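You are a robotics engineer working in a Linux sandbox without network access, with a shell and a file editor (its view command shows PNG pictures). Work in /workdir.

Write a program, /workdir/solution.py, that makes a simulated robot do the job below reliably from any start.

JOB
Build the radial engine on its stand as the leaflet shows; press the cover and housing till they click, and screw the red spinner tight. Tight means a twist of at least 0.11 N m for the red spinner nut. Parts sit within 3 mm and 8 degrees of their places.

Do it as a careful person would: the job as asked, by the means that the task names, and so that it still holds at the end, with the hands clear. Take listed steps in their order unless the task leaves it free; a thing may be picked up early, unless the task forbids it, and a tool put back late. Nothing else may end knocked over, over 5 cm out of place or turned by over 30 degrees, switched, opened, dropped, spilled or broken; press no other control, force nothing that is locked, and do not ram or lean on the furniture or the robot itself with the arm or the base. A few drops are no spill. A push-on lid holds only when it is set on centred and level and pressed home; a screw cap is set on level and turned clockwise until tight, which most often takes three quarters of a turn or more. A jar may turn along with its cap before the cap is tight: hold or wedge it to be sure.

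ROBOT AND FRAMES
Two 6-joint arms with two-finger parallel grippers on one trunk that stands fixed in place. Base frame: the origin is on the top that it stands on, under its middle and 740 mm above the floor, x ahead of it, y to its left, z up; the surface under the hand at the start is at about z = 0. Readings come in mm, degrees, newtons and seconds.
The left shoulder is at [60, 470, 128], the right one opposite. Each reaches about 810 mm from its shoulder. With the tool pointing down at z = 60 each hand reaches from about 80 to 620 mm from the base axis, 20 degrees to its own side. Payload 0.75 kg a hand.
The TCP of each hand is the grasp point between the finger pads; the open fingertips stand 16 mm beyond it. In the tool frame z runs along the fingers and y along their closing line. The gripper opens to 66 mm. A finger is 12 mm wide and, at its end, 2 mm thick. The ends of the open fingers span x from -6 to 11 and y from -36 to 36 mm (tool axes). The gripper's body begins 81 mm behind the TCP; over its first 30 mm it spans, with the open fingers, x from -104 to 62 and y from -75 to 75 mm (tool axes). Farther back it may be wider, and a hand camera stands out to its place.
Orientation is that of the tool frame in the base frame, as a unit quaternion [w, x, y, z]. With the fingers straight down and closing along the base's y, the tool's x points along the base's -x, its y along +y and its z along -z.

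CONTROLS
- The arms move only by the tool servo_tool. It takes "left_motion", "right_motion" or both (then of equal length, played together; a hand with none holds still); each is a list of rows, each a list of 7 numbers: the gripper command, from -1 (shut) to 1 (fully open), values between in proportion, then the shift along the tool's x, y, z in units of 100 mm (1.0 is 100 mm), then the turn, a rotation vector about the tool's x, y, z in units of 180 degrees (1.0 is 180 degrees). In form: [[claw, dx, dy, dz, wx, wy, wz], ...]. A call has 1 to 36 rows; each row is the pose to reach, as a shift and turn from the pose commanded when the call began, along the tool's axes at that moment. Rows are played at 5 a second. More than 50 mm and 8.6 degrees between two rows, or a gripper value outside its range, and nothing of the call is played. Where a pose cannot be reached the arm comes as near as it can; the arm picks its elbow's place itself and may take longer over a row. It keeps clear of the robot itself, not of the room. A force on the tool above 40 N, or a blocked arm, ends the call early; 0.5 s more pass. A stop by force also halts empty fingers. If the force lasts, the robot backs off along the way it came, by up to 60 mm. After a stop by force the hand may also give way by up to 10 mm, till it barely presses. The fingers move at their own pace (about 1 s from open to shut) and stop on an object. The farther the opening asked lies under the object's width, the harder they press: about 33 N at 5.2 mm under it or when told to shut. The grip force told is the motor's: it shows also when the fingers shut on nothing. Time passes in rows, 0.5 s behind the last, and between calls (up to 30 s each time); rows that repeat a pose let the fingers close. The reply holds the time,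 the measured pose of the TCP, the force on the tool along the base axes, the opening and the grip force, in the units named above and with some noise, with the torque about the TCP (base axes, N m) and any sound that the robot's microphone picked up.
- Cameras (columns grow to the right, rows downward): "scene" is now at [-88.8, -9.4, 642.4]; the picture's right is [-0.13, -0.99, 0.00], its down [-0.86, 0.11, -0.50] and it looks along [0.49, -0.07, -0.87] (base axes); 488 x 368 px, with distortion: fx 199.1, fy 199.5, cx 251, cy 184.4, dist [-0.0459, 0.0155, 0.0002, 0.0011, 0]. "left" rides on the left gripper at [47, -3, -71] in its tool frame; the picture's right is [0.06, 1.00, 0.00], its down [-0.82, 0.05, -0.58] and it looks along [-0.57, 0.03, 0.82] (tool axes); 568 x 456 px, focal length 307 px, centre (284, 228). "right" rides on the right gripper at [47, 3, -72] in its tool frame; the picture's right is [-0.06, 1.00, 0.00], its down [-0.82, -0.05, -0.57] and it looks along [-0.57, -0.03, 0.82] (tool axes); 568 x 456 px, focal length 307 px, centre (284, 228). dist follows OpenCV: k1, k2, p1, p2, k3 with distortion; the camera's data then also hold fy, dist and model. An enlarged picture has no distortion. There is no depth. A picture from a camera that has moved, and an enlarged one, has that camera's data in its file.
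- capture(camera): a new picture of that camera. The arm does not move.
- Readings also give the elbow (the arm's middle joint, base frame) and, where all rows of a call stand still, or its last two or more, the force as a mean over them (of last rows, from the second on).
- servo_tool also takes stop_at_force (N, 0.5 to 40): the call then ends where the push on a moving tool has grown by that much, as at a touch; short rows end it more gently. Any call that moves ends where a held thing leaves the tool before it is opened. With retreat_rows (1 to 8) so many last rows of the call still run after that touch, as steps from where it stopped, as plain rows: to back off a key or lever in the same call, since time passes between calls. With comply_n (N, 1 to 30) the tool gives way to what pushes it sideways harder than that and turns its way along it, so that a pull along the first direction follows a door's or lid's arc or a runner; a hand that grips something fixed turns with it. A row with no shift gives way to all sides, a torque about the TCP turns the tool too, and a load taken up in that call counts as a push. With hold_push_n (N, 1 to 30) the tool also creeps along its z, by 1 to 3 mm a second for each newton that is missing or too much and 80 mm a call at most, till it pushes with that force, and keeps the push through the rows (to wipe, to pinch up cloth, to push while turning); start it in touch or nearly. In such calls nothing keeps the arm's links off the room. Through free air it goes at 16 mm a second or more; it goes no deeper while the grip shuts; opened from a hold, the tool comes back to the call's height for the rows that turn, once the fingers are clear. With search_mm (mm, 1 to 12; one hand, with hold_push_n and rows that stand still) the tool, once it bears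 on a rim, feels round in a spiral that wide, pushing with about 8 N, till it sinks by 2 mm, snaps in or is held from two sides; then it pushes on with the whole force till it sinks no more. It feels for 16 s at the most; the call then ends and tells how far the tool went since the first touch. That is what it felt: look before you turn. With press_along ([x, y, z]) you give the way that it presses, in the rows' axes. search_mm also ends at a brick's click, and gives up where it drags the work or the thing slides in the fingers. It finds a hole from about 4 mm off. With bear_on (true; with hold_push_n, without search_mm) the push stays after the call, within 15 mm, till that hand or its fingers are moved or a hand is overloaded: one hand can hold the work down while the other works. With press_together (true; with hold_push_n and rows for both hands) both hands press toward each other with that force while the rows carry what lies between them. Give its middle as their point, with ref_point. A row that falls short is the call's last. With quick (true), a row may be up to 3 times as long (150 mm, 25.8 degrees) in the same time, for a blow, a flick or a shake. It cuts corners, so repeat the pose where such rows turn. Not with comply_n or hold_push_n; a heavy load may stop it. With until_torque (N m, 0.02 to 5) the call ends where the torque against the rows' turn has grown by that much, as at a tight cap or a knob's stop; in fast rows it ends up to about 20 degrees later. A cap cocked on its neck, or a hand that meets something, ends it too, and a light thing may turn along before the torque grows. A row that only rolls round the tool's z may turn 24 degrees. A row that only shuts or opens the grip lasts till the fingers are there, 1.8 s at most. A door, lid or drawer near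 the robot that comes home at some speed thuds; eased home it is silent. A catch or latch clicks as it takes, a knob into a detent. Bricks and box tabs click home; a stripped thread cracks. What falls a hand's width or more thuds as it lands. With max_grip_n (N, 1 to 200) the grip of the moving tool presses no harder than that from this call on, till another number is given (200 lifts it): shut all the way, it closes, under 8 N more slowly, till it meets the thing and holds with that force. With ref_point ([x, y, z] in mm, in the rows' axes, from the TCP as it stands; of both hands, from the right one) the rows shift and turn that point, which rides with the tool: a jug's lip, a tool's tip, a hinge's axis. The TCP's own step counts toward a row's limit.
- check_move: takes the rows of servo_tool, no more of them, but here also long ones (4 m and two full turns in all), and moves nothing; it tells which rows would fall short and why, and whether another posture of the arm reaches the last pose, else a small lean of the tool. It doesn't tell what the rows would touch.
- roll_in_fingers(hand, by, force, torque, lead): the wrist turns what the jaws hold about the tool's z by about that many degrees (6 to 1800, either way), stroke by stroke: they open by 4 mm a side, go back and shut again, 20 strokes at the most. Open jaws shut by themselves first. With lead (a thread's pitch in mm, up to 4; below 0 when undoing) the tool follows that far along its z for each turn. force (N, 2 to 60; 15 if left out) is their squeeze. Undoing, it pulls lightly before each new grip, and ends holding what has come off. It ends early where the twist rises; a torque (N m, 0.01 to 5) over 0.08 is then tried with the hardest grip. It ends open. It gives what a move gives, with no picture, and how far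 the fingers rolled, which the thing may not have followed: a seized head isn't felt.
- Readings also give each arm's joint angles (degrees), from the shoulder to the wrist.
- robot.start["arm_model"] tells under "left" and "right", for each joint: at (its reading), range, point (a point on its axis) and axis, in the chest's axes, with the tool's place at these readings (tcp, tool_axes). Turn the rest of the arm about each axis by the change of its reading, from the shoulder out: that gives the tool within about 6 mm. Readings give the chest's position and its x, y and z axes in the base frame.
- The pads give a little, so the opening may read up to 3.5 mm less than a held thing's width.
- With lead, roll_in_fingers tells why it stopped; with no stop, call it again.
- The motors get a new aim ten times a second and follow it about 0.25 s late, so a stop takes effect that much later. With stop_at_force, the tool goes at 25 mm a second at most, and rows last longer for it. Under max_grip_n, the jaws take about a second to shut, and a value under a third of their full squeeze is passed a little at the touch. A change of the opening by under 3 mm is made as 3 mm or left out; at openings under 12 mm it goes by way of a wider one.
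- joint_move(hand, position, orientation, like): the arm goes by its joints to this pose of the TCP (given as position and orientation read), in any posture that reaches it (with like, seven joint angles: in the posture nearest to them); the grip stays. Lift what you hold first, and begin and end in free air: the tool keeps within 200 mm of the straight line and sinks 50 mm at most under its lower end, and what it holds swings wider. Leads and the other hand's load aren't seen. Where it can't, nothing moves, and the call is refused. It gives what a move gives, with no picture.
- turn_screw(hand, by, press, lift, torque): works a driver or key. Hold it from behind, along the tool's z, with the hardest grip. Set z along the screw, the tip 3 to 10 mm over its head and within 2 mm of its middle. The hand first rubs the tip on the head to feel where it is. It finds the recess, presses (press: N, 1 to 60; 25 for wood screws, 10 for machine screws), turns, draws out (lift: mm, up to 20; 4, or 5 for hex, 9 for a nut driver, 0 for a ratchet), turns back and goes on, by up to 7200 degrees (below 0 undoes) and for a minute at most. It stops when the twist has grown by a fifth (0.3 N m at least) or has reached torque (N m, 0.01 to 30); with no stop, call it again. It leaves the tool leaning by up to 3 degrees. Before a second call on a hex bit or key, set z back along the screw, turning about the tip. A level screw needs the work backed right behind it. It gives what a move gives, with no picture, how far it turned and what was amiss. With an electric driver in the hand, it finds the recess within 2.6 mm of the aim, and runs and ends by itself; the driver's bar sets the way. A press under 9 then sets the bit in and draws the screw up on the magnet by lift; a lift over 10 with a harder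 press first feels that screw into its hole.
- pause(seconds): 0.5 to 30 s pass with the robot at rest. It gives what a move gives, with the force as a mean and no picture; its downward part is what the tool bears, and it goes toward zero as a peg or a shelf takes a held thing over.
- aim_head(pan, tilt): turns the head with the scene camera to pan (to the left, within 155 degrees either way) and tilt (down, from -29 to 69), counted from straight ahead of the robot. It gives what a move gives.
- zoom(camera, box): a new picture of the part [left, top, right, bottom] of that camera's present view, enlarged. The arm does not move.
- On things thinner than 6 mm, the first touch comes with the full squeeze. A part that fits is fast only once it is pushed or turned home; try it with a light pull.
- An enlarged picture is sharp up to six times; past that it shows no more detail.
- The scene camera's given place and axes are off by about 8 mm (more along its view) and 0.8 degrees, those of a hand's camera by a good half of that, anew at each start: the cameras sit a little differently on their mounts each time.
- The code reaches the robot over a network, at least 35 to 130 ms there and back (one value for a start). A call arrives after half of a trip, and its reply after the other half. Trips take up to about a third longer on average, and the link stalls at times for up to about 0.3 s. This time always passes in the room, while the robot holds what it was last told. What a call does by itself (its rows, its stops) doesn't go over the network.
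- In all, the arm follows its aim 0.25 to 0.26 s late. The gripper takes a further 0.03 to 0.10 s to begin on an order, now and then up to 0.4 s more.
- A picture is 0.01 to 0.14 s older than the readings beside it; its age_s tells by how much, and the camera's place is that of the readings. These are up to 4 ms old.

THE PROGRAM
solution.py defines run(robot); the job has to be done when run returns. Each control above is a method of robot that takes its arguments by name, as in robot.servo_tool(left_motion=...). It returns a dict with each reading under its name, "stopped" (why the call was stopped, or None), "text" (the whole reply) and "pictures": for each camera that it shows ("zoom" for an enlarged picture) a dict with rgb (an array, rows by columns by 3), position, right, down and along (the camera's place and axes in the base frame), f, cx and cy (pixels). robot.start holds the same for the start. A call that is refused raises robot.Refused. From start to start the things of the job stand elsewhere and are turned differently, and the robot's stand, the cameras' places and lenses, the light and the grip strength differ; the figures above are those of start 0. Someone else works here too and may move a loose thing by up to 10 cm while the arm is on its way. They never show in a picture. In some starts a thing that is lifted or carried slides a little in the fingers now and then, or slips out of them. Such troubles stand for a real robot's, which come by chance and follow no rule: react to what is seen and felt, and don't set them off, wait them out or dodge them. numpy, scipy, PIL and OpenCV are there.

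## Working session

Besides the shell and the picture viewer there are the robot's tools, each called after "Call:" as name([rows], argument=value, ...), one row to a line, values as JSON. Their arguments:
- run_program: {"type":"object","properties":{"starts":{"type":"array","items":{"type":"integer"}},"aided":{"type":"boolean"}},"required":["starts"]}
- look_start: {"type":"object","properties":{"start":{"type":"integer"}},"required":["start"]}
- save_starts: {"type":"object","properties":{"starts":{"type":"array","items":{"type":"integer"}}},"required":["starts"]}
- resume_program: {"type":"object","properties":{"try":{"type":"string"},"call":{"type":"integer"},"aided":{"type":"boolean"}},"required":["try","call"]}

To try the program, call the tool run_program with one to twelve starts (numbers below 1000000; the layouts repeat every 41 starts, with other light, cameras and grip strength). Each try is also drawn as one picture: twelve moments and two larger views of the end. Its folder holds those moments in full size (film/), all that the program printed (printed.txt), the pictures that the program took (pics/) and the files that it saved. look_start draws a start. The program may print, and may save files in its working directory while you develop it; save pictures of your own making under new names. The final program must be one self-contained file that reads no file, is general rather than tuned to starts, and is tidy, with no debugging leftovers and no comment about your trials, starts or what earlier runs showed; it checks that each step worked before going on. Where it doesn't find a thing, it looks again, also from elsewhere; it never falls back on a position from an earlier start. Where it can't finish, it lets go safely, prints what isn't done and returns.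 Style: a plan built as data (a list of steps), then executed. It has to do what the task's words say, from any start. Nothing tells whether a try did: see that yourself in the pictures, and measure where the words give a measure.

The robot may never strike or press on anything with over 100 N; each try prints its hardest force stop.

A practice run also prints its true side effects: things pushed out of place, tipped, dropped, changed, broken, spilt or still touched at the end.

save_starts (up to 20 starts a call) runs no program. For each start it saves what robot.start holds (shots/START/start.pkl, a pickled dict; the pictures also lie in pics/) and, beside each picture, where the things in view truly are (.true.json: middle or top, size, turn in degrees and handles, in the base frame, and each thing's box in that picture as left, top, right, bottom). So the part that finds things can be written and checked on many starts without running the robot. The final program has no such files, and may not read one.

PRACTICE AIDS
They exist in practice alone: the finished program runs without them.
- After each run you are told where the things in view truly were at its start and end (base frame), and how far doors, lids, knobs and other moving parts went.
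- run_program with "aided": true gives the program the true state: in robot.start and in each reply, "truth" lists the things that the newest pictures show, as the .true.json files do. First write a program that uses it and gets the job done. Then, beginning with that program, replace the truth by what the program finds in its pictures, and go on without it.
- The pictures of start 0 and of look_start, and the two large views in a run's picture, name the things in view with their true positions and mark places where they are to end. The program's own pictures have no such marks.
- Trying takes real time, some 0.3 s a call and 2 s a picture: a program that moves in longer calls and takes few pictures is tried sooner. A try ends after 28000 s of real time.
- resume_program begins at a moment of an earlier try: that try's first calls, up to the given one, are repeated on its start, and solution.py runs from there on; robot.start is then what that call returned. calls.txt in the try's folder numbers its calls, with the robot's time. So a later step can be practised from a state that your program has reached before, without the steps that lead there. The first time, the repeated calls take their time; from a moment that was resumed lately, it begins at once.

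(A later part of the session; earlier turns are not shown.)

Call:
run_program(starts=[83,86,87,88,89,91,92,93,94,95,96,18], aided=true)

```text
start 83: the program ran to its end; ended at 1444 s after 1301 calls; force stops 0; side effects: none; picture: runs/036_start83/film.png
truly, at the start (base frame, mm): finned cylinder middle [472.0, 289.0, 18.0], turned 92.0 degrees; finned cylinder middle [421.0, 304.0, 18.0], turned -54.0 degrees; finned cylinder middle [491.0, 121.0, 18.0], turned 111.0 degrees; finned cylinder middle [509.0, 403.0, 17.0], turned 176.0 degrees; finned cylinder middle [390.0, 388.0, 18.0], turned 76.0 degrees; finned cylinder middle [398.0, 163.0, 18.0], turned 144.0 degrees; finned cylinder middle [198.0, 255.0, 18.0], turned -84.0 degrees; planet gear middle [363.0, -116.0, 12.0], turned -69.0 degrees; planet gear middle [410.0, -427.0, 7.0], turned -31.0 degrees; planet gear middle [484.0, -253.0, 12.0], turned 129.0 degrees; planet gear middle [368.0, -412.0, 12.0], turned -74.0 degrees; wooden propeller middle [219.0, -228.0, 12.0], turned -41.0 degrees; crankcase cover middle [464.0, -156.0, 18.0], turned 84.0 degrees; blue gear housing middle [502.0, -362.0, 37.0], turned 135.0 degrees; red spinner nut middle [219.0, 72.0, 21.0], turned -23.0 degrees; engine stand middle [372.0, 15.0, 40.0], turned -90.0 degrees
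truly, at the end (base frame, mm): finned cylinder middle [410.0, -33.0, 58.0], turned -52.0 degrees; finned cylinder middle [411.0, 64.0, 58.0], turned 51.0 degrees; finned cylinder middle [316.0, -11.0, 58.0], turned -155.0 degrees; finned cylinder middle [358.0, -45.0, 58.0], turned -103.0 degrees; finned cylinder middle [434.0, 16.0, 58.0], turned -1.0 degrees; finned cylinder middle [358.0, 76.0, 58.0], turned 102.0 degrees; finned cylinder middle [316.0, 43.0, 58.0], turned 154.0 degrees; wooden propeller middle [371.0, 16.0, 127.0], turned 84.0 degrees; crankcase cover middle [372.0, 16.0, 80.0], turned 177.0 degrees; blue gear housing middle [372.0, 16.0, 110.0], turned 54.0 degrees; red spinner nut middle [372.0, 16.0, 150.0], turned -26.0 degrees; putty pack middle [309.0, -655.0, 14.0], turned -90.0 degrees; grass pack middle [241.0, -655.0, 12.0], turned -91.0 degrees; red tray middle [300.0, 665.0, 14.0], turned -90.0 degrees; pigment set middle [171.0, -668.0, 17.0], turned -92.0 degrees; address label middle [330.0, -810.0, 75.0], turned -90.0 degrees
[558] Trouble: the gear does not find its way in.
[558] failed: fit gear 4
[568] put down gear [ 251.3   112.47    5.     -0.     -0.   -161.27]
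[871] The spinner took 0.20 N m.
[929] Trouble: the propeller does not stay in its place.
[929] failed: set the propeller straight
[1000] Trouble: the propeller does not stay in its place.
[1000] failed: set the propeller straight
[1071] Trouble: the propeller does not stay in its place.
[1071] failed: set the propeller straight
[1142] Trouble: the propeller does not stay in its place.
[1142] failed: set the propeller straight
[1213] Trouble: the propeller does not stay in its place.
[1213] failed: set the propeller straight
[1284] Trouble: the propeller does not stay in its place.
[1284] failed: set the propeller straight
[1301] Not done: set the propeller straight; take the hands away
[1301] end t 1443.9 real 2243

start 86: the program ran to its end; ended at 955 s after 850 calls; force stops 0; side effects: none; picture: runs/036_start86/film.png
truly, at the start (base frame, mm): finned cylinder middle [538.0, 364.0, 16.0], turned 163.0 degrees; finned cylinder middle [508.0, 436.0, 17.0], turned 108.0 degrees; finned cylinder middle [413.0, 204.0, 18.0], turned -143.0 degrees; finned cylinder middle [382.0, 363.0, 18.0], turned -166.0 degrees; finned cylinder middle [331.0, 286.0, 18.0], turned -18.0 degrees; finned cylinder middle [341.0, 172.0, 18.0], turned 73.0 degrees; finned cylinder middle [243.0, 363.0, 18.0], turned 142.0 degrees; planet gear middle [344.0, -107.0, 12.0], turned -44.0 degrees; planet gear middle [485.0, -283.0, 12.0], turned -131.0 degrees; planet gear middle [381.0, -337.0, 12.0], turned 159.0 degrees; planet gear middle [343.0, -394.0, 12.0], turned -96.0 degrees; wooden propeller middle [244.0, -371.0, 12.0], turned 84.0 degrees; crankcase cover middle [445.0, -190.0, 18.0], turned -90.0 degrees; blue gear housing middle [499.0,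 -369.0, 37.0], turned -123.0 degrees; red spinner nut middle [213.0, 264.0, 21.0], turned -16.0 degrees; engine stand middle [372.0, 15.0, 40.0], turned -90.0 degrees
truly, at the end (base frame, mm): finned cylinder middle [315.0, -10.0, 58.0], turned -156.0 degrees; finned cylinder middle [359.0, 77.0, 58.0], turned 102.0 degrees; finned cylinder middle [409.0, -33.0, 58.0], turned -52.0 degrees; finned cylinder middle [316.0, 44.0, 58.0], turned 153.0 degrees; finned cylinder middle [433.0, 15.0, 58.0], turned -1.0 degrees; finned cylinder middle [411.0, 64.0, 58.0], turned 50.0 degrees; finned cylinder middle [356.0, -44.0, 58.0], turned -104.0 degrees; wooden propeller middle [372.0, 16.0, 127.0], turned -88.0 degrees; crankcase cover middle [371.0, 16.0, 80.0], turned -3.0 degrees; blue gear housing middle [371.0, 16.0, 110.0], turned 130.0 degrees; red spinner nut middle [371.0, 16.0, 150.0], turned 61.0 degrees; putty pack middle [309.0, -655.0, 14.0], turned -90.0 degrees; grass pack middle [241.0, -655.0, 12.0], turned -91.0 degrees; red tray middle [300.0, 665.0, 14.0], turned -90.0 degrees; pigment set middle [171.0, -668.0, 17.0], turned -92.0 degrees; address label middle [330.0, -810.0, 75.0], turned -90.0 degrees
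[474] Trouble: the gear is not where it was.
[474] failed: fit gear 3
[781] Trouble: the spinner does not get tight.
[781] failed: screw the spinner tight
[816] The spinner took 0.15 N m.
[850] The engine is built.
[850] end t 954.9 real 1809

start 87: the program ran to its end; ended at 1442 s after 1249 calls; force stops 0; side effects: none; picture: runs/036_start87/film.png
truly, at the start (base frame, mm): finned cylinder middle [456.0, 349.0, 18.0], turned 71.0 degrees; finned cylinder middle [318.0, 259.0, 18.0], turned -85.0 degrees; finned cylinder middle [483.0, 205.0, 18.0], turned 122.0 degrees; finned cylinder middle [376.0, 274.0, 18.0], turned 112.0 degrees; finned cylinder middle [524.0, 356.0, 17.0], turned -129.0 degrees; finned cylinder middle [415.0, 173.0, 18.0], turned -90.0 degrees; finned cylinder middle [303.0, 415.0, 18.0], turned -24.0 degrees; planet gear middle [379.0, 141.0, 12.0], turned 167.0 degrees; planet gear middle [402.0, -404.0, 12.0], turned -151.0 degrees; planet gear middle [326.0, -255.0, 12.0], turned -136.0 degrees; planet gear middle [448.0, -272.0, 12.0], turned 160.0 degrees; wooden propeller middle [242.0, -64.0, 12.0], turned -85.0 degrees; crankcase cover middle [367.0, -157.0, 18.0], turned -47.0 degrees; blue gear housing middle [481.0, -401.0, 37.0], turned 163.0 degrees; red spinner nut middle [132.0, 72.0, 16.0], turned -69.0 degrees; engine stand middle [372.0, 15.0, 40.0], turned -90.0 degrees
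truly, at the end (base frame, mm): finned cylinder middle [359.0, -46.0, 58.0], turned -104.0 degrees; finned cylinder middle [317.0, -12.0, 58.0], turned -154.0 degrees; finned cylinder middle [317.0, 42.0, 58.0], turned 155.0 degrees; finned cylinder middle [435.0, 14.0, 58.0], turned -1.0 degrees; finned cylinder middle [360.0, 75.0, 58.0], turned 102.0 degrees; finned cylinder middle [411.0, -34.0, 58.0], turned -52.0 degrees; finned cylinder middle [412.0, 62.0, 58.0], turned 50.0 degrees; wooden propeller middle [372.0, 14.0, 127.0], turned 84.0 degrees; crankcase cover middle [373.0, 15.0, 80.0], turned -3.0 degrees; blue gear housing middle [373.0, 15.0, 110.0], turned 151.0 degrees; red spinner nut middle [373.0, 15.0, 150.0], turned -119.0 degrees; putty pack middle [309.0, -655.0, 14.0], turned -90.0 degrees; grass pack middle [241.0, -655.0, 12.0], turned -91.0 degrees; red tray middle [300.0, 665.0, 14.0], turned -90.0 degrees; pigment set middle [171.0, -668.0, 17.0], turned -92.0 degrees; address label middle [330.0, -810.0, 75.0], turned -90.0 degrees
[819] The spinner took 0.15 N m.
[877] Trouble: the propeller does not stay in its place.
[877] failed: set the propeller straight
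[948] Trouble: the propeller does not stay in its place.
[948] failed: set the propeller straight
[1019] Trouble: the propeller does not stay in its place.
[1019] failed: set the propeller straight
[1090] Trouble: the propeller does not stay in its place.
[1090] failed: set the propeller straight
[1161] Trouble: the propeller does not stay in its place.
[1161] failed: set the propeller straight
[1232] Trouble: the propeller does not stay in its place.
[1232] failed: set the propeller straight
[1249] Not done: set the propeller straight; take the hands away
[1249] end t 1441.4 real 2179

start 88: the program ran to its end; ended at 1382 s after 1210 calls; force stops 0; side effects: none; picture: runs/036_start88/film.png
truly, at the start (base frame, mm): finned cylinder middle [501.0, 333.0, 18.0], turned -122.0 degrees; finned cylinder middle [359.0, 426.0, 18.0], turned -48.0 degrees; finned cylinder middle [463.0, 183.0, 18.0], turned -84.0 degrees; finned cylinder middle [358.0, 298.0, 18.0], turned 119.0 degrees; finned cylinder middle [489.0, 453.0, 16.0], turned 138.0 degrees; finned cylinder middle [394.0, 181.0, 18.0], turned 2.0 degrees; finned cylinder middle [280.0, 429.0, 18.0], turned 101.0 degrees; planet gear middle [485.0, 76.0, 12.0], turned -135.0 degrees; planet gear middle [524.0, -275.0, 10.0], turned -116.0 degrees; planet gear middle [315.0, -301.0, 12.0], turned -63.0 degrees; planet gear middle [463.0, -419.0, 10.0], turned 70.0 degrees; wooden propeller middle [236.0, -181.0, 12.0], turned 21.0 degrees; crankcase cover middle [440.0, -166.0, 18.0], turned 39.0 degrees; blue gear housing middle [412.0, -311.0, 37.0], turned 149.0 degrees; red spinner nut middle [203.0, 128.0, 21.0], turned 106.0 degrees; engine stand middle [372.0, 15.0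, 40.0], turned -90.0 degrees
truly, at the end (base frame, mm): finned cylinder middle [434.0, 15.0, 58.0], turned -1.0 degrees; finned cylinder middle [411.0, 64.0, 58.0], turned 51.0 degrees; finned cylinder middle [358.0, -45.0, 58.0], turned -103.0 degrees; finned cylinder middle [316.0, 43.0, 58.0], turned 154.0 degrees; finned cylinder middle [359.0, 76.0, 58.0], turned 102.0 degrees; finned cylinder middle [316.0, -11.0, 58.0], turned -155.0 degrees; finned cylinder middle [411.0, -33.0, 58.0], turned -52.0 degrees; wooden propeller middle [372.0, 15.0, 127.0], turned -96.0 degrees; crankcase cover middle [372.0, 15.0, 80.0], turned 88.0 degrees; blue gear housing middle [373.0, 15.0, 110.0], turned -139.0 degrees; red spinner nut middle [373.0, 15.0, 150.0], turned -67.0 degrees; grass pack middle [241.0, -655.0, 12.0], turned -91.0 degrees; putty pack middle [309.0, -655.0, 14.0], turned -90.0 degrees; red tray middle [300.0, 665.0, 14.0], turned -90.0 degrees; pigment set middle [171.0, -668.0, 17.0], turned -92.0 degrees; address label middle [330.0, -810.0, 75.0], turned -90.0 degrees
[778] The spinner took 0.30 N m.
[838] Trouble: the propeller does not stay in its place.
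[838] failed: set the propeller straight
[909] Trouble: the propeller does not stay in its place.
[909] failed: set the propeller straight
[980] Trouble: the propeller does not stay in its place.
[980] failed: set the propeller straight
[1051] Trouble: the propeller does not stay in its place.
[1051] failed: set the propeller straight
[1122] Trouble: the propeller does not stay in its place.
[1122] failed: set the propeller straight
[1193] Trouble: the propeller does not stay in its place.
[1193] failed: set the propeller straight
[1210] Not done: set the propeller straight; take the hands away
[1210] end t 1381.9 real 2206

start 89: the program ran to its end; ended at 1045 s after 918 calls; force stops 0; side effects: none; picture: runs/036_start89/film.png
truly, at the start (base frame, mm): finned cylinder middle [528.0, 323.0, 16.0], turned 54.0 degrees; finned cylinder middle [501.0, 458.0, 16.0], turned -76.0 degrees; finned cylinder middle [469.0, 151.0, 18.0], turned -33.0 degrees; finned cylinder middle [340.0, 453.0, 16.0], turned 143.0 degrees; finned cylinder middle [423.0, 361.0, 18.0], turned -174.0 degrees; finned cylinder middle [385.0, 159.0, 18.0], turned -108.0 degrees; finned cylinder middle [250.0, 144.0, 18.0], turned 150.0 degrees; planet gear middle [504.0, -48.0, 12.0], turned -136.0 degrees; planet gear middle [389.0, -260.0, 12.0], turned 6.0 degrees; planet gear middle [372.0, -344.0, 12.0], turned 52.0 degrees; planet gear middle [351.0, -398.0, 12.0], turned -172.0 degrees; wooden propeller middle [189.0, -264.0, 12.0], turned 127.0 degrees; crankcase cover middle [445.0, -190.0, 18.0], turned -90.0 degrees; blue gear housing middle [528.0, -327.0, 36.0], turned -117.0 degrees; red spinner nut middle [226.0, 263.0, 21.0], turned -26.0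 degrees; engine stand middle [372.0, 15.0, 40.0], turned -90.0 degrees
truly, at the end (base frame, mm): finned cylinder middle [316.0, 42.0, 58.0], turned 153.0 degrees; finned cylinder middle [410.0, 63.0, 58.0], turned 52.0 degrees; finned cylinder middle [358.0, 75.0, 58.0], turned 102.0 degrees; finned cylinder middle [358.0, -46.0, 58.0], turned -102.0 degrees; finned cylinder middle [410.0, -34.0, 58.0], turned -52.0 degrees; finned cylinder middle [316.0, -12.0, 58.0], turned -154.0 degrees; finned cylinder middle [434.0, 14.0, 58.0], turned 0.0 degrees; wooden propeller middle [371.0, 15.0, 127.0], turned 93.0 degrees; crankcase cover middle [372.0, 15.0, 80.0], turned -3.0 degrees; blue gear housing middle [372.0, 15.0, 110.0], turned 177.0 degrees; red spinner nut middle [372.0, 15.0, 150.0], turned 109.0 degrees; putty pack middle [309.0, -655.0, 14.0], turned -90.0 degrees; grass pack middle [241.0, -655.0, 12.0], turned -91.0 degrees; red tray middle [300.0, 665.0, 14.0], turned -90.0 degrees; pigment set middle [171.0, -668.0, 17.0], turned -92.0 degrees; address label middle [330.0, -810.0, 75.0], turned -90.0 degrees
[207] Trouble: the cylinder is not held properly.
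[207] failed: fit cylinder 5
[219] put down cylinder [238.8  107.12   5.     0.     0.    18.69]
[251] Trouble: the cylinder is not held properly.
[251] failed: fit cylinder 5
[261] put down cylinder [236.97 -73.22   5.     0.     0.   -61.27]
[286] Trouble: the cylinder is not in the fingers.
[286] failed: fit cylinder 5
[363] Trouble: the cylinder is not held properly.
[363] failed: fit cylinder 6
[373] put down cylinder [238.42 -73.51   5.     0.     0.   -60.98]
[824] The spinner took 0.14 N m.
[884] Trouble: the propeller does not stay in its place.
[884] failed: set the propeller straight
[918] The engine is built.
[918] end t 1045.0 real 1713

start 91: the program ran to its end; ended at 959 s after 815 calls; force stops 0; side effects: none; picture: runs/036_start91/film.png
truly, at the start (base frame, mm): finned cylinder middle [314.0, 447.0, 17.0], turned 137.0 degrees; finned cylinder middle [499.0, 288.0, 18.0], turned 26.0 degrees; finned cylinder middle [453.0, 163.0, 18.0], turned -13.0 degrees; finned cylinder middle [346.0, 366.0, 18.0], turned 125.0 degrees; finned cylinder middle [452.0, 409.0, 18.0], turned -15.0 degrees; finned cylinder middle [452.0, 226.0, 18.0], turned -26.0 degrees; finned cylinder middle [311.0, 210.0, 18.0], turned -148.0 degrees; planet gear middle [336.0, -130.0, 12.0], turned 31.0 degrees; planet gear middle [364.0, -391.0, 12.0], turned 108.0 degrees; planet gear middle [348.0, -264.0, 12.0], turned -90.0 degrees; planet gear middle [396.0, -344.0, 12.0], turned -171.0 degrees; wooden propeller middle [205.0, -229.0, 12.0], turned -23.0 degrees; crankcase cover middle [445.0, -190.0, 18.0], turned -90.0 degrees; blue gear housing middle [503.0, -313.0, 37.0], turned -21.0 degrees; red spinner nut middle [184.0, -42.0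, 19.0], turned -153.0 degrees; engine stand middle [372.0, 15.0, 40.0], turned -90.0 degrees
truly, at the end (base frame, mm): finned cylinder middle [316.0, 43.0, 58.0], turned 154.0 degrees; finned cylinder middle [410.0, -33.0, 58.0], turned -52.0 degrees; finned cylinder middle [359.0, 76.0, 58.0], turned 102.0 degrees; finned cylinder middle [358.0, -45.0, 58.0], turned -103.0 degrees; finned cylinder middle [411.0, 63.0, 58.0], turned 51.0 degrees; finned cylinder middle [316.0, -11.0, 58.0], turned -155.0 degrees; finned cylinder middle [434.0, 15.0, 58.0], turned -1.0 degrees; wooden propeller middle [372.0, 16.0, 127.0], turned 90.0 degrees; crankcase cover middle [372.0, 15.0, 80.0], turned -92.0 degrees; blue gear housing middle [372.0, 15.0, 110.0], turned -29.0 degrees; red spinner nut middle [372.0, 15.0, 150.0], turned 14.0 degrees; grass pack middle [241.0, -655.0, 12.0], turned -91.0 degrees; putty pack middle [309.0, -655.0, 14.0], turned -90.0 degrees; pigment set middle [171.0, -668.0, 17.0], turned -92.0 degrees; red tray middle [300.0, 665.0, 14.0], turned -90.0 degrees; address label middle [330.0, -810.0, 75.0], turned -90.0 degrees
[792] The spinner took 0.30 N m.
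[815] The engine is built.
[815] end t 959.0 real 1678

start 92: the program ran to its end; ended at 1343 s after 1172 calls; force stops 0; side effects: none; picture: runs/036_start92/film.png
truly, at the start (base frame, mm): finned cylinder middle [465.0, 292.0, 18.0], turned 180.0 degrees; finned cylinder middle [504.0, 421.0, 18.0], turned -43.0 degrees; finned cylinder middle [496.0, 206.0, 18.0], turned 93.0 degrees; finned cylinder middle [428.0, 383.0, 18.0], turned 139.0 degrees; finned cylinder middle [326.0, 243.0, 18.0], turned -115.0 degrees; finned cylinder middle [402.0, 180.0, 18.0], turned 74.0 degrees; finned cylinder middle [199.0, 148.0, 18.0], turned -151.0 degrees; planet gear middle [460.0, -109.0, 12.0], turned 86.0 degrees; planet gear middle [312.0, -402.0, 12.0], turned 112.0 degrees; planet gear middle [452.0, -401.0, 12.0], turned 127.0 degrees; wooden propeller middle [227.0, -374.0, 12.0], turned -107.0 degrees; crankcase cover middle [445.0, -190.0, 18.0], turned -90.0 degrees; blue gear housing middle [340.0, -239.0, 37.0], turned 86.0 degrees; red spinner nut middle [225.0, 383.0, 21.0], turned 86.0 degrees; engine stand middle [372.0, 15.0, 40.0], turned -90.0 degrees; cream work board middle [355.0, 15.0, 3.0], turned -90.0 degrees
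truly, at the end (base frame, mm): finned cylinder middle [359.0, 76.0, 58.0], turned 102.0 degrees; finned cylinder middle [434.0, 15.0, 58.0], turned -1.0 degrees; finned cylinder middle [411.0, -33.0, 58.0], turned -52.0 degrees; finned cylinder middle [316.0, -11.0, 58.0], turned -155.0 degrees; finned cylinder middle [316.0, 42.0, 58.0], turned 154.0 degrees; finned cylinder middle [411.0, 64.0, 58.0], turned 51.0 degrees; finned cylinder middle [358.0, -45.0, 58.0], turned -103.0 degrees; wooden propeller middle [371.0, 15.0, 127.0], turned 85.0 degrees; crankcase cover middle [372.0, 15.0, 80.0], turned -3.0 degrees; blue gear housing middle [372.0, 15.0, 110.0], turned 83.0 degrees; red spinner nut middle [372.0, 15.0, 150.0], turned -107.0 degrees; grass pack middle [241.0, -655.0, 12.0], turned -91.0 degrees; putty pack middle [309.0, -655.0, 14.0], turned -90.0 degrees; red tray middle [300.0, 665.0, 14.0], turned -90.0 degrees; pigment set middle [171.0, -668.0, 17.0], turned -92.0 degrees; address label middle [330.0, -810.0, 75.0], turned -90.0 degrees
[742] The spinner took 0.16 N m.
[800] Trouble: the propeller does not stay in its place.
[800] failed: set the propeller straight
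[871] Trouble: the propeller does not stay in its place.
[871] failed: set the propeller straight
[942] Trouble: the propeller does not stay in its place.
[942] failed: set the propeller straight
[1013] Trouble: the propeller does not stay in its place.
[1013] failed: set the propeller straight
[1084] Trouble: the propeller does not stay in its place.
[1084] failed: set the propeller straight
[1155] Trouble: the propeller does not stay in its place.
[1155] failed: set the propeller straight
[1172] Not done: set the propeller straight; take the hands away
[1172] end t 1342.7 real 2101

start 93: the program ran to its end; ended at 878 s after 788 calls; force stops 0; side effects: none; picture: runs/036_start93/film.png
truly, at the start (base frame, mm): finned cylinder middle [517.0, 438.0, 17.0], turned -90.0 degrees; finned cylinder middle [312.0, 269.0, 18.0], turned 54.0 degrees; finned cylinder middle [327.0, 189.0, 18.0], turned -107.0 degrees; finned cylinder middle [462.0, 297.0, 18.0], turned -39.0 degrees; finned cylinder middle [454.0, 423.0, 18.0], turned 111.0 degrees; finned cylinder middle [395.0, 199.0, 18.0], turned -169.0 degrees; finned cylinder middle [236.0, 237.0, 18.0], turned 135.0 degrees; planet gear middle [326.0, -160.0, 12.0], turned -46.0 degrees; planet gear middle [519.0, -341.0, 12.0], turned 62.0 degrees; planet gear middle [339.0, -404.0, 12.0], turned 43.0 degrees; planet gear middle [532.0, -301.0, 7.0], turned -71.0 degrees; wooden propeller middle [180.0, -21.0, 10.0], turned -67.0 degrees; crankcase cover middle [439.0, -210.0, 18.0], turned 22.0 degrees; blue gear housing middle [429.0, -422.0, 36.0], turned -9.0 degrees; red spinner nut middle [236.0, 457.0, 18.0], turned -75.0 degrees; engine stand middle [372.0, 15.0, 40.0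], turned -90.0 degrees
truly, at the end (base frame, mm): finned cylinder middle [358.0, 76.0, 58.0], turned 102.0 degrees; finned cylinder middle [316.0, -11.0, 58.0], turned -155.0 degrees; finned cylinder middle [411.0, 64.0, 58.0], turned 51.0 degrees; finned cylinder middle [316.0, 43.0, 58.0], turned 154.0 degrees; finned cylinder middle [410.0, -33.0, 58.0], turned -52.0 degrees; finned cylinder middle [433.0, 15.0, 58.0], turned -1.0 degrees; finned cylinder middle [357.0, -45.0, 58.0], turned -103.0 degrees; wooden propeller middle [372.0, 16.0, 127.0], turned -93.0 degrees; crankcase cover middle [371.0, 15.0, 80.0], turned 88.0 degrees; blue gear housing middle [371.0, 15.0, 110.0], turned -59.0 degrees; red spinner nut middle [371.0, 15.0, 150.0], turned 160.0 degrees; putty pack middle [309.0, -655.0, 14.0], turned -90.0 degrees; grass pack middle [241.0, -655.0, 12.0], turned -91.0 degrees; red tray middle [300.0, 665.0, 14.0], turned -90.0 degrees; pigment set middle [171.0, -668.0, 17.0], turned -92.0 degrees; address label middle [330.0, -810.0, 75.0], turned -90.0 degrees
[752] The spinner took 0.30 N m.
[788] The engine is built.
[788] end t 878.0 real 1615

start 94: the program ran to its end; ended at 1394 s after 1235 calls; force stops 0; side effects: none; picture: runs/036_start94/film.png
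truly, at the start (base frame, mm): finned cylinder middle [442.0, 267.0, 18.0], turned -16.0 degrees; finned cylinder middle [504.0, 378.0, 18.0], turned -173.0 degrees; finned cylinder middle [457.0, 159.0, 18.0], turned -60.0 degrees; finned cylinder middle [324.0, 457.0, 13.0], turned 2.0 degrees; finned cylinder middle [404.0, 331.0, 18.0], turned 18.0 degrees; finned cylinder middle [330.0, 212.0, 18.0], turned -136.0 degrees; finned cylinder middle [243.0, 91.0, 18.0], turned -103.0 degrees; planet gear middle [317.0, -118.0, 12.0], turned 44.0 degrees; planet gear middle [360.0, -378.0, 12.0], turned 38.0 degrees; planet gear middle [415.0, -422.0, 9.0], turned 69.0 degrees; planet gear middle [417.0, -382.0, 12.0], turned -83.0 degrees; wooden propeller middle [197.0, -255.0, 12.0], turned -116.0 degrees; crankcase cover middle [463.0, -149.0, 18.0], turned 78.0 degrees; blue gear housing middle [429.0, -272.0, 37.0], turned -104.0 degrees; red spinner nut middle [230.0, -59.0, 21.0], turned 25.0 degrees; engine stand middle [372.0, 15.0, 40.0], turned -90.0 degrees
truly, at the end (base frame, mm): finned cylinder middle [410.0, 64.0, 58.0], turned 51.0 degrees; finned cylinder middle [315.0, 42.0, 58.0], turned 154.0 degrees; finned cylinder middle [410.0, -33.0, 58.0], turned -51.0 degrees; finned cylinder middle [358.0, 76.0, 58.0], turned 103.0 degrees; finned cylinder middle [433.0, 15.0, 58.0], turned -1.0 degrees; finned cylinder middle [358.0, -45.0, 58.0], turned -103.0 degrees; finned cylinder middle [316.0, -12.0, 58.0], turned -154.0 degrees; wooden propeller middle [371.0, 15.0, 127.0], turned -96.0 degrees; crankcase cover middle [371.0, 15.0, 80.0], turned 178.0 degrees; blue gear housing middle [372.0, 15.0, 110.0], turned -93.0 degrees; red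 spinner nut middle [372.0, 15.0, 150.0], turned -159.0 degrees; putty pack middle [309.0, -655.0, 14.0], turned -90.0 degrees; grass pack middle [241.0, -655.0, 12.0], turned -91.0 degrees; red tray middle [300.0, 665.0, 14.0], turned -90.0 degrees; pigment set middle [171.0, -668.0, 17.0], turned -92.0 degrees; address label middle [330.0, -810.0, 75.0], turned -90.0 degrees
[803] The spinner took 0.15 N m.
[861] Trouble: the propeller does not stay in its place.
[861] failed: set the propeller straight
[932] Trouble: the propeller does not stay in its place.
[932] failed: set the propeller straight
[1003] Trouble: the propeller does not stay in its place.
[1003] failed: set the propeller straight
[1076] Trouble: the propeller does not stay in its place.
[1076] failed: set the propeller straight
[1147] Trouble: the propeller does not stay in its place.
[1147] failed: set the propeller straight
[1218] Trouble: the propeller does not stay in its place.
[1218] failed: set the propeller straight
[1235] Not done: set the propeller straight; take the hands away
[1235] end t 1393.3 real 2183

start 95: the program ran to its end; ended at 987 s after 866 calls; force stops 0; side effects: none; picture: runs/036_start95/film.png
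truly, at the start (base frame, mm): finned cylinder middle [447.0, 347.0, 18.0], turned -93.0 degrees; finned cylinder middle [507.0, 321.0, 18.0], turned 82.0 degrees; finned cylinder middle [365.0, -128.0, 18.0], turned -102.0 degrees; finned cylinder middle [387.0, 454.0, 15.0], turned 0.0 degrees; finned cylinder middle [327.0, 300.0, 18.0], turned -26.0 degrees; finned cylinder middle [383.0, 159.0, 18.0], turned 65.0 degrees; finned cylinder middle [277.0, 417.0, 18.0], turned -146.0 degrees; planet gear middle [493.0, -31.0, 12.0], turned 63.0 degrees; planet gear middle [314.0, -201.0, 12.0], turned 8.0 degrees; planet gear middle [476.0, -402.0, 12.0], turned 51.0 degrees; planet gear middle [462.0, -350.0, 12.0], turned -4.0 degrees; wooden propeller middle [181.0, -259.0, 10.0], turned 84.0 degrees; crankcase cover middle [445.0, -190.0, 18.0], turned -90.0 degrees; blue gear housing middle [377.0, -428.0, 35.0], turned 18.0 degrees; red spinner nut middle [230.0, -89.0, 21.0], turned -76.0 degrees; engine stand middle [372.0, 15.0, 40.0], turned -90.0 degrees
truly, at the end (base frame, mm): finned cylinder middle [316.0, 43.0, 58.0], turned 154.0 degrees; finned cylinder middle [410.0, -33.0, 58.0], turned -52.0 degrees; finned cylinder middle [358.0, -45.0, 58.0], turned -103.0 degrees; finned cylinder middle [411.0, 64.0, 58.0], turned 51.0 degrees; finned cylinder middle [358.0, 76.0, 58.0], turned 103.0 degrees; finned cylinder middle [316.0, -11.0, 58.0], turned -155.0 degrees; finned cylinder middle [434.0, 15.0, 58.0], turned -1.0 degrees; wooden propeller middle [371.0, 16.0, 127.0], turned -87.0 degrees; crankcase cover middle [372.0, 16.0, 80.0], turned -2.0 degrees; blue gear housing middle [372.0, 16.0, 110.0], turned -31.0 degrees; red spinner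 nut middle [372.0, 16.0, 150.0], turned 81.0 degrees; putty pack middle [309.0, -655.0, 14.0], turned -90.0 degrees; grass pack middle [241.0, -655.0, 12.0], turned -91.0 degrees; red tray middle [300.0, 665.0, 14.0], turned -90.0 degrees; pigment set middle [171.0, -668.0, 17.0], turned -92.0 degrees; address label middle [330.0, -810.0, 75.0], turned -90.0 degrees
[52] Trouble: the cylinder is not where it was.
[52] failed: fit cylinder 1
[658] put down spinner [227.01  16.18   5.     0.     0.     0.92]
[772] The spinner took 0.19 N m.
[832] Trouble: the propeller does not stay in its place.
[832] failed: set the propeller straight
[866] The engine is built.
[866] end t 986.5 real 1684

start 96: the program ran to its end; ended at 1474 s after 1222 calls; force stops 0; side effects: none; picture: runs/036_start96/film.png
truly, at the start (base frame, mm): finned cylinder middle [430.0, 447.0, 17.0], turned -146.0 degrees; finned cylinder middle [330.0, 261.0, 18.0], turned 178.0 degrees; finned cylinder middle [446.0, 139.0, 18.0], turned 149.0 degrees; finned cylinder middle [341.0, 333.0, 18.0], turned 96.0 degrees; finned cylinder middle [497.0, 414.0, 18.0], turned 77.0 degrees; finned cylinder middle [417.0, 217.0, 18.0], turned 151.0 degrees; finned cylinder middle [304.0, 423.0, 18.0], turned 151.0 degrees; planet gear middle [441.0, -107.0, 12.0], turned 69.0 degrees; planet gear middle [328.0, -273.0, 12.0], turned 54.0 degrees; planet gear middle [402.0, -361.0, 12.0], turned -21.0 degrees; planet gear middle [387.0, -295.0, 12.0], turned -12.0 degrees; wooden propeller middle [210.0, -275.0, 12.0], turned -62.0 degrees; crankcase cover middle [445.0, -190.0, 18.0], turned -90.0 degrees; blue gear housing middle [478.0, -371.0, 37.0], turned 158.0 degrees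; red spinner nut middle [195.0, 93.0, 21.0], turned -55.0 degrees; engine stand middle [372.0, 15.0, 40.0], turned -90.0 degrees
truly, at the end (base frame, mm): finned cylinder middle [410.0, -33.0, 58.0], turned -53.0 degrees; finned cylinder middle [411.0, 64.0, 58.0], turned 51.0 degrees; finned cylinder middle [316.0, -10.0, 58.0], turned -155.0 degrees; finned cylinder middle [317.0, 44.0, 58.0], turned 153.0 degrees; finned cylinder middle [359.0, 77.0, 58.0], turned 102.0 degrees; finned cylinder middle [357.0, -44.0, 58.0], turned -104.0 degrees; finned cylinder middle [434.0, 15.0, 58.0], turned -2.0 degrees; wooden propeller middle [371.0, 16.0, 127.0], turned -95.0 degrees; crankcase cover middle [372.0, 16.0, 80.0], turned -3.0 degrees; blue gear housing middle [372.0, 16.0, 110.0], turned 105.0 degrees; red spinner nut middle [372.0, 16.0, 150.0], turned 113.0 degrees; putty pack middle [309.0, -655.0, 14.0], turned -90.0 degrees; grass pack middle [241.0, -655.0, 12.0], turned -91.0 degrees; pigment set middle [171.0, -668.0, 17.0], turned -92.0 degrees; red tray middle [300.0, 665.0, 14.0], turned -90.0 degrees; address label middle [330.0, -810.0, 75.0], turned -90.0 degrees
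[543] Trouble: the gear does not find its way in.
[543] failed: fit gear 4
[553] put down gear [ 242.18  115.06    5.     -0.     -0.   -139.91]
[792] The spinner took 0.18 N m.
[850] Trouble: the propeller does not stay in its place.
[850] failed: set the propeller straight
[921] Trouble: the propeller does not stay in its place.
[921] failed: set the propeller straight
[992] Trouble: the propeller does not stay in its place.
[992] failed: set the propeller straight
[1063] Trouble: the propeller does not stay in its place.
[1063] failed: set the propeller straight
[1134] Trouble: the propeller does not stay in its place.
[1134] failed: set the propeller straight
[1205] Trouble: the propeller does not stay in its place.
[1205] failed: set the propeller straight
[1222] Not done: set the propeller straight; take the hands away
[1222] end t 1473.0 real 2252

start 18: the program ran to its end; ended at 1457 s after 1269 calls; force stops 0; side effects: none; picture: runs/036_start18/film.png
truly, at the start (base frame, mm): finned cylinder middle [520.0, 266.0, 17.0], turned -47.0 degrees; finned cylinder middle [512.0, 425.0, 18.0], turned 87.0 degrees; finned cylinder middle [487.0, -11.0, 18.0], turned -79.0 degrees; finned cylinder middle [398.0, 275.0, 18.0], turned -29.0 degrees; finned cylinder middle [443.0, 354.0, 18.0], turned 43.0 degrees; finned cylinder middle [417.0, 209.0, 18.0], turned -14.0 degrees; finned cylinder middle [218.0, 399.0, 18.0], turned 129.0 degrees; planet gear middle [363.0, -98.0, 12.0], turned 86.0 degrees; planet gear middle [527.0, -275.0, 9.0], turned -155.0 degrees; planet gear middle [371.0, -392.0, 12.0], turned -100.0 degrees; planet gear middle [526.0, -376.0, 10.0], turned 24.0 degrees; wooden propeller middle [247.0,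 -334.0, 12.0], turned 71.0 degrees; crankcase cover middle [440.0, -204.0, 18.0], turned 13.0 degrees; blue gear housing middle [445.0, -320.0, 37.0], turned -90.0 degrees; red spinner nut middle [253.0, 14.0, 21.0], turned 19.0 degrees; engine stand middle [372.0, 15.0, 40.0], turned -90.0 degrees
truly, at the end (base frame, mm): finned cylinder middle [358.0, -39.0, 58.0], turned -101.0 degrees; finned cylinder middle [410.0, -25.0, 58.0], turned -49.0 degrees; finned cylinder middle [431.0, 25.0, 58.0], turned 3.0 degrees; finned cylinder middle [312.0, 46.0, 58.0], turned 157.0 degrees; finned cylinder middle [314.0, -7.0, 58.0], turned -152.0 degrees; finned cylinder middle [352.0, 82.0, 58.0], turned 106.0 degrees; finned cylinder middle [405.0, 72.0, 58.0], turned 54.0 degrees; wooden propeller middle [368.0, 21.0, 127.0], turned 88.0 degrees; crankcase cover middle [369.0, 22.0, 80.0], turned 91.0 degrees; blue gear housing middle [369.0, 22.0, 110.0], turned -10.0 degrees; red spinner nut middle [369.0, 22.0, 150.0], turned -161.0 degrees; grass pack middle [241.0, -655.0, 12.0], turned -91.0 degrees; putty pack middle [309.0, -655.0, 14.0], turned -90.0 degrees; pigment set middle [171.0, -668.0, 17.0], turned -92.0 degrees; red tray middle [300.0, 665.0, 14.0], turned -90.0 degrees; address label middle [330.0, -810.0, 75.0], turned -90.0 degrees
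[154] Trouble: the cylinder has turned in the fingers.
[154] failed: fit cylinder 2
[166] put down cylinder [248.37 114.52   5.     0.     0.   -59.55]
[184] Trouble: the cylinder is not where it was.
[184] failed: fit cylinder 2
[409] put down cylinder [ 247.41  109.2     5.     -0.     -0.   -140.1 ]
[839] The spinner took 0.19 N m.
[897] Trouble: the propeller does not stay in its place.
[897] failed: set the propeller straight
[968] Trouble: the propeller does not stay in its place.
[968] failed: set the propeller straight
[1039] Trouble: the propeller does not stay in its place.
[1039] failed: set the propeller straight
[1110] Trouble: the propeller does not stay in its place.
[1110] failed: set the propeller straight
[1181] Trouble: the propeller does not stay in its place.
[1181] failed: set the propeller straight
[1252] Trouble: the propeller does not stay in its place.
[1252] failed: set the propeller straight
[1269] Not done: set the propeller straight; take the hands away
[1269] end t 1456.3 real 2149
```

```bash
cd /workdir && ls && wc -l src/*.py && cat mk.sh && cat dev/sumlog.py && cat dev/common.py
```

```text
dev
m.png
m2.png
m3.png
m4.png
m_cover.png
m_gear.png
m_housing.png
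mk.sh
pans
pics
runs
shots
solution.py
src
start0
   94 src/a_poses.py
   90 src/b_shapes.py
   65 src/c_models.py
  192 src/d_match.py
  222 src/e_arm.py
  100 src/f_parts.py
   84 src/g_survey.py
  537 src/h_job.py
   42 src/y_plan.py
 1426 total
#!/bin/bash
cd /workdir; cat src/[a-y]_*.py dev/common.py "$@" > solution.py
import sys,re
for d in sys.argv[1:]:
    L=open(f'/workdir/runs/{d}/log.txt').read().split('\n'); out=[]; low={}
    for l in L:
        m=re.match(r'\[(\d+)\] STEP (.*) t ',l)
        if m: out.append([m[2],int(m[1]),0,'']); continue
        if 'lined up' in l: out[-1][2]+=1
        if 'CHOOSE' in l: out[-1][3]=re.search(r'(left|right) grasp \d+ (-?\d+)',l); out[-1][3]=out[-1][3][1][0]+out[-1][3][2]
        m=re.match(r'\[(\d+)\] +(\w+) (\w+) (0\.\d+)$',l)
        if m: low.setdefault(m[2]+' '+m[3],[]).append((float(m[4]),int(m[1])))
    print(d,' '.join(f"{''.join(w[:3] for w in o[0].split() if w not in('fit','the','on','set','put','its','till','it','and'))[:7]}:{o[3]}x{o[2]}" for o in out if o[2]))
    print('   low:',', '.join(f'{k} {min(v)[0]}@{min(v)[1]}' for k,v in low.items() if min(v)[0]<.58))
    says=[re.sub(r'\s+',' ',l)[:150] for l in L if 'SAYS' in l and 'snap' not in l and 'pressed' not in l]
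    print('   says:',len(says),*says[:4],sep='\n      ')
import pickle,time,os,sys,functools,json,builtins,traceback
np.set_printoptions(precision=2,suppress=True,linewidth=200)
CALLS=[0]; LAST={}; CLOCK=[0.]; QUIET=['detect','verify','find_parts']; LOG=[]
def log(*a):
    if not LOG: LOG.append(open('log.txt','w'))
    builtins.print(f'[{CALLS[0]}]',*a,file=LOG[0],flush=True)
def print(*a):
    log(*a)
    if not str(a[0]).startswith('  '): builtins.print(f'[{CALLS[0]}]',*a)
def draw(pic,shape,T,cover=None,scale=1,col=(0,255,0),im=None,gamma=.7):
    if im is None:
        im=cv2.resize(pic.rgb,None,fx=scale,fy=scale,interpolation=cv2.INTER_CUBIC); im=(255*(im/255.)**gamma).astype(np.uint8)
    if shape is None: return im
    P,D=pic.outline(shape,T,cover,gap=5/scale)
    for u in pic.project(apply(T,P))*scale: cv2.circle(im,(int(u[0]*8-4),int(u[1]*8-4)),4,col,-1,cv2.LINE_AA,3)
    return im
def _name(shape):
    for k in KINDS:
        if shape is k.shape: return k.name
    return 'stand'
_match=match
def match(pictures,shape,T,spread,give,cover=None,*a,**k):
    share,T1=_match(pictures,shape,T,spread,give,cover,*a,**k)
    who=sys._getframe(1).f_code.co_name
    if who=='sight': who=sys._getframe(2).f_code.co_name
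    if who not in QUIET and pictures[0].size[0]<1000:
        log(f'      {who} {_name(shape)} {share:.2f}')
        if LAST.get('pic') is not pictures[0]: LAST.update(pic=pictures[0],ims=[draw(p,None,None) for p in pictures],n=0)
        for p,im in zip(pictures,LAST['ims']): draw(p,shape,T1,cover,1,((0,255,0),(255,0,255),(0,255,255))[LAST['n']%3],im)
        LAST['n']+=1; cv2.imwrite(f'd{CALLS[0]:04d}.jpg',np.hstack([cv2.resize(i,tuple(pictures[0].size)) for i in LAST['ims']])[:,:,::-1],[1,80])
    return share,T1
class Spy:
    def __init__(s,robot): s.r=robot; s.start=robot.start; s.Refused=robot.Refused; s.truth=robot.start.get('truth')
    def __getattr__(s,n):
        def call(**k):
            CALLS[0]+=1
            try: rep=getattr(s.r,n)(**k)
            except s.Refused as e:
                log('REFUSED',n,e); raise
            CLOCK[0]=rep.get('t',CLOCK[0])
            if rep.get('truth') and n=='capture': s.truth=rep['truth']
            odd=[l for l in rep['text'].split('\n') if l and not l.startswith(('left_','right_','chest','head','t:','left joints','right joints'))] if n not in('capture','zoom') else []
            if odd: log(f'   {n} SAYS',odd)
            return rep
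        return call
def trace(cls,name,fmt=None):
    f=getattr(cls,name)
    @functools.wraps(f)
    def g(self,*a,**k):
        r=f(self,*a,**k); fmt(self,a,r); return r
    setattr(cls,name,g)
    for i,st in enumerate(PLAN):
        if st[1] is f: PLAN[i]=(st[0],g,*st[2:])
def force(arm): return np.array(arm.reply[arm.side+'_contact_force'])
trace(Arm,'grip',lambda arm,a,r: log('   grip',a,arm.width))
trace(Arm,'push',lambda arm,a,r: log('   push',a,arm.tips()[:3,3],force(arm)))
trace(Arm,'roll',lambda arm,a,r: log('   roll',a,r,arm.q[5].round(1),arm.torque,arm.tips()[2,3].round(1)))
trace(Arm,'sink',lambda arm,a,r: log('   sink',np.round(a,1),force(arm),'load z',arm.carried()[2,3].round(1) if arm.load else ''))
trace(Job,'home_in',lambda j,a,r: log('   home_in',untwist(inv(a[1])@a[0].tips()),force(a[0])))
trace(Job,'choose',lambda j,a,r: log('  CHOOSE',a[0].name,untwist(r[0].pose),'seat',round(float(heading(r[1]))),j.arms[r[2][0]].side,'grasp',a[0].headings[r[2][1]//len(a[0].tilts)],a[0].tilts[r[2][1]%len(a[0].tilts)]))
trace(Job,'see_load',lambda j,a,r: log('   held',untwist(inv(a[0].load.pose)@DOWN),a[0].width))
def _rel(j,arm,seat):
    k=arm.load.kind; return untwist(inv(j.stand@seat@shift(*k.key))@arm.carried()@shift(*k.key))
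trace(Job,'see_both',lambda j,a,r: log('   both: stand',untwist(j.stand),'rel',_rel(j,*a)))
trace(Job,'line_up',lambda j,a,r: log('   lined up',_rel(j,a[0],inv(j.stand)@a[1])))
trace(Job,'see_seat',lambda j,a,r: log('   seat',None if r is None else untwist(inv(a[2])@r)))
trace(Job,'see_propeller',lambda j,a,r: log('   propeller',r))
trace(Job,'put_down',lambda j,a,r: print('put down',j.loose[-1].kind.name,untwist(j.loose[-1].pose)))
def _arm(j,s): return j.arms[s=='right']
trace(Job,'calibrate',lambda j,a,r: log('   calibrated',a,_arm(j,a[0]).bias,_arm(j,a[0]).base,untwist(_arm(j,a[0]).mount@inv(_arm(j,a[0]).rough_mount))))
_panorama=panorama
def panorama(robot,*a):
    p=_panorama(robot,*a); cv2.imwrite(f'pan{CALLS[0]:04d}.png',p.rgb[:,:,::-1])
    json.dump(dict(f=p.f,cx=p.centre[0],cy=p.centre[1],position=p.camera[:3,3].tolist(),right=p.camera[:3,0].tolist(),down=p.camera[:3,1].tolist(),along=p.camera[:3,2].tolist(),truth=robot.truth),open(f'pan{CALLS[0]:04d}.json','w'))
    return p
NAMES={'finned cylinder':CYLINDER,'planet gear':GEAR,'crankcase cover':COVER,'blue gear housing':HOUSING,'wooden propeller':PROPELLER,'red spinner nut':SPINNER}
def true_parts(truth):
    out=[]
    for t in truth:
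        if t['name'] in NAMES:
            k=NAMES[t['name']]; out.append(Part(k,shift(*t['centre'])@turn('z',t['yaw'])@up(-t['size'][2]/2)))
    return out
def _found(j,a,r):
    T=true_parts(j.robot.truth or []); off=np.r_[j.stand[:2,3]-[370.3,15.1]]
    log('   found',{k.name:j.missing(k) for k in KINDS if j.missing(k)} or 'all','stand',untwist(j.stand))
    if j.fitted or len(j.loose)<15:
        for p in j.loose: log('      ',p.kind.name,untwist(p.pose).round(0))
        for t in j.robot.truth or []:
            if t['name'] in NAMES and (t['centre'][2]<40 or t['tilt']>5): log('       true',t['name'],t['centre'],t['size'],t['yaw'],'tilt',t['tilt'])
trace(Job,'collect',_found)
def _flat(p): return p and (p.kind.name,p.pose)
def _part(x): return x and Part({k.name:k for k in KINDS}[x[0]],x[1])
def save(job,step):
    st={k:v for k,v in job.__dict__.items() if k not in('robot','arms','busy','loose','fitted','engine','engine_points','doubted','aimed_at','tilts')}
    arms=[{**{k:v for k,v in a.__dict__.items() if k not in('robot','reply')},'load':_flat(a.load)} for a in job.arms]
    pickle.dump((st,arms,[a.side for a in job.busy],[_flat(p) for p in job.loose],[_flat(p) for p in job.fitted],CALLS[0],step),open(f's_{CALLS[0]}.pkl','wb'))
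def load(robot,path):
    st,arms,busy,loose,fitted,CALLS[0],step=pickle.load(open(path,'rb')); job=Job.__new__(Job); job.__dict__.update(st); job.robot=robot; job.arms=[]
    for d in arms:
        a=Arm.__new__(Arm); a.__dict__.update(d); a.robot=robot; a.reply=robot.start; a.load=_part(a.load); job.arms.append(a)
    job.busy=[_arm(job,s) for s in busy]; job.loose=[_part(x) for x in loose]; job.fitted=[_part(x) for x in fitted]
    job.doubted=[]; job.aimed_at=None; job.tilts=cycle((56,52,60)); job.remodel(); return job,step
_succeeds=succeeds; T0=time.time(); RESUME=None; STOP=None
class Halt(Exception): pass
def succeeds(job,action,*a):
    name=next((st[0] for st in PLAN if st[1] is action and tuple(st[2:])==a),action.__name__)
    if name==STOP: raise Halt
    save(job,name); log('STEP',name,'t',CLOCK[0],'real',round(time.time()-T0))
    r=_succeeds(job,action,*a)
    if not r: print('failed:',name)
    return r
_run=run; _Job=Job
def run(robot):
    robot=Spy(robot)
    if RESUME:
        job,step=load(robot,RESUME); names=[st[0] for st in PLAN]
        if step in names: del PLAN[:names.index(step)]
        _Job.__init__=lambda s,r: s.__dict__.update(job.__dict__)
    try: _run(robot)
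    except Halt: pass
    except Exception: log(traceback.format_exc()); raise
    print('end t',CLOCK[0],'real',round(time.time()-T0))
```

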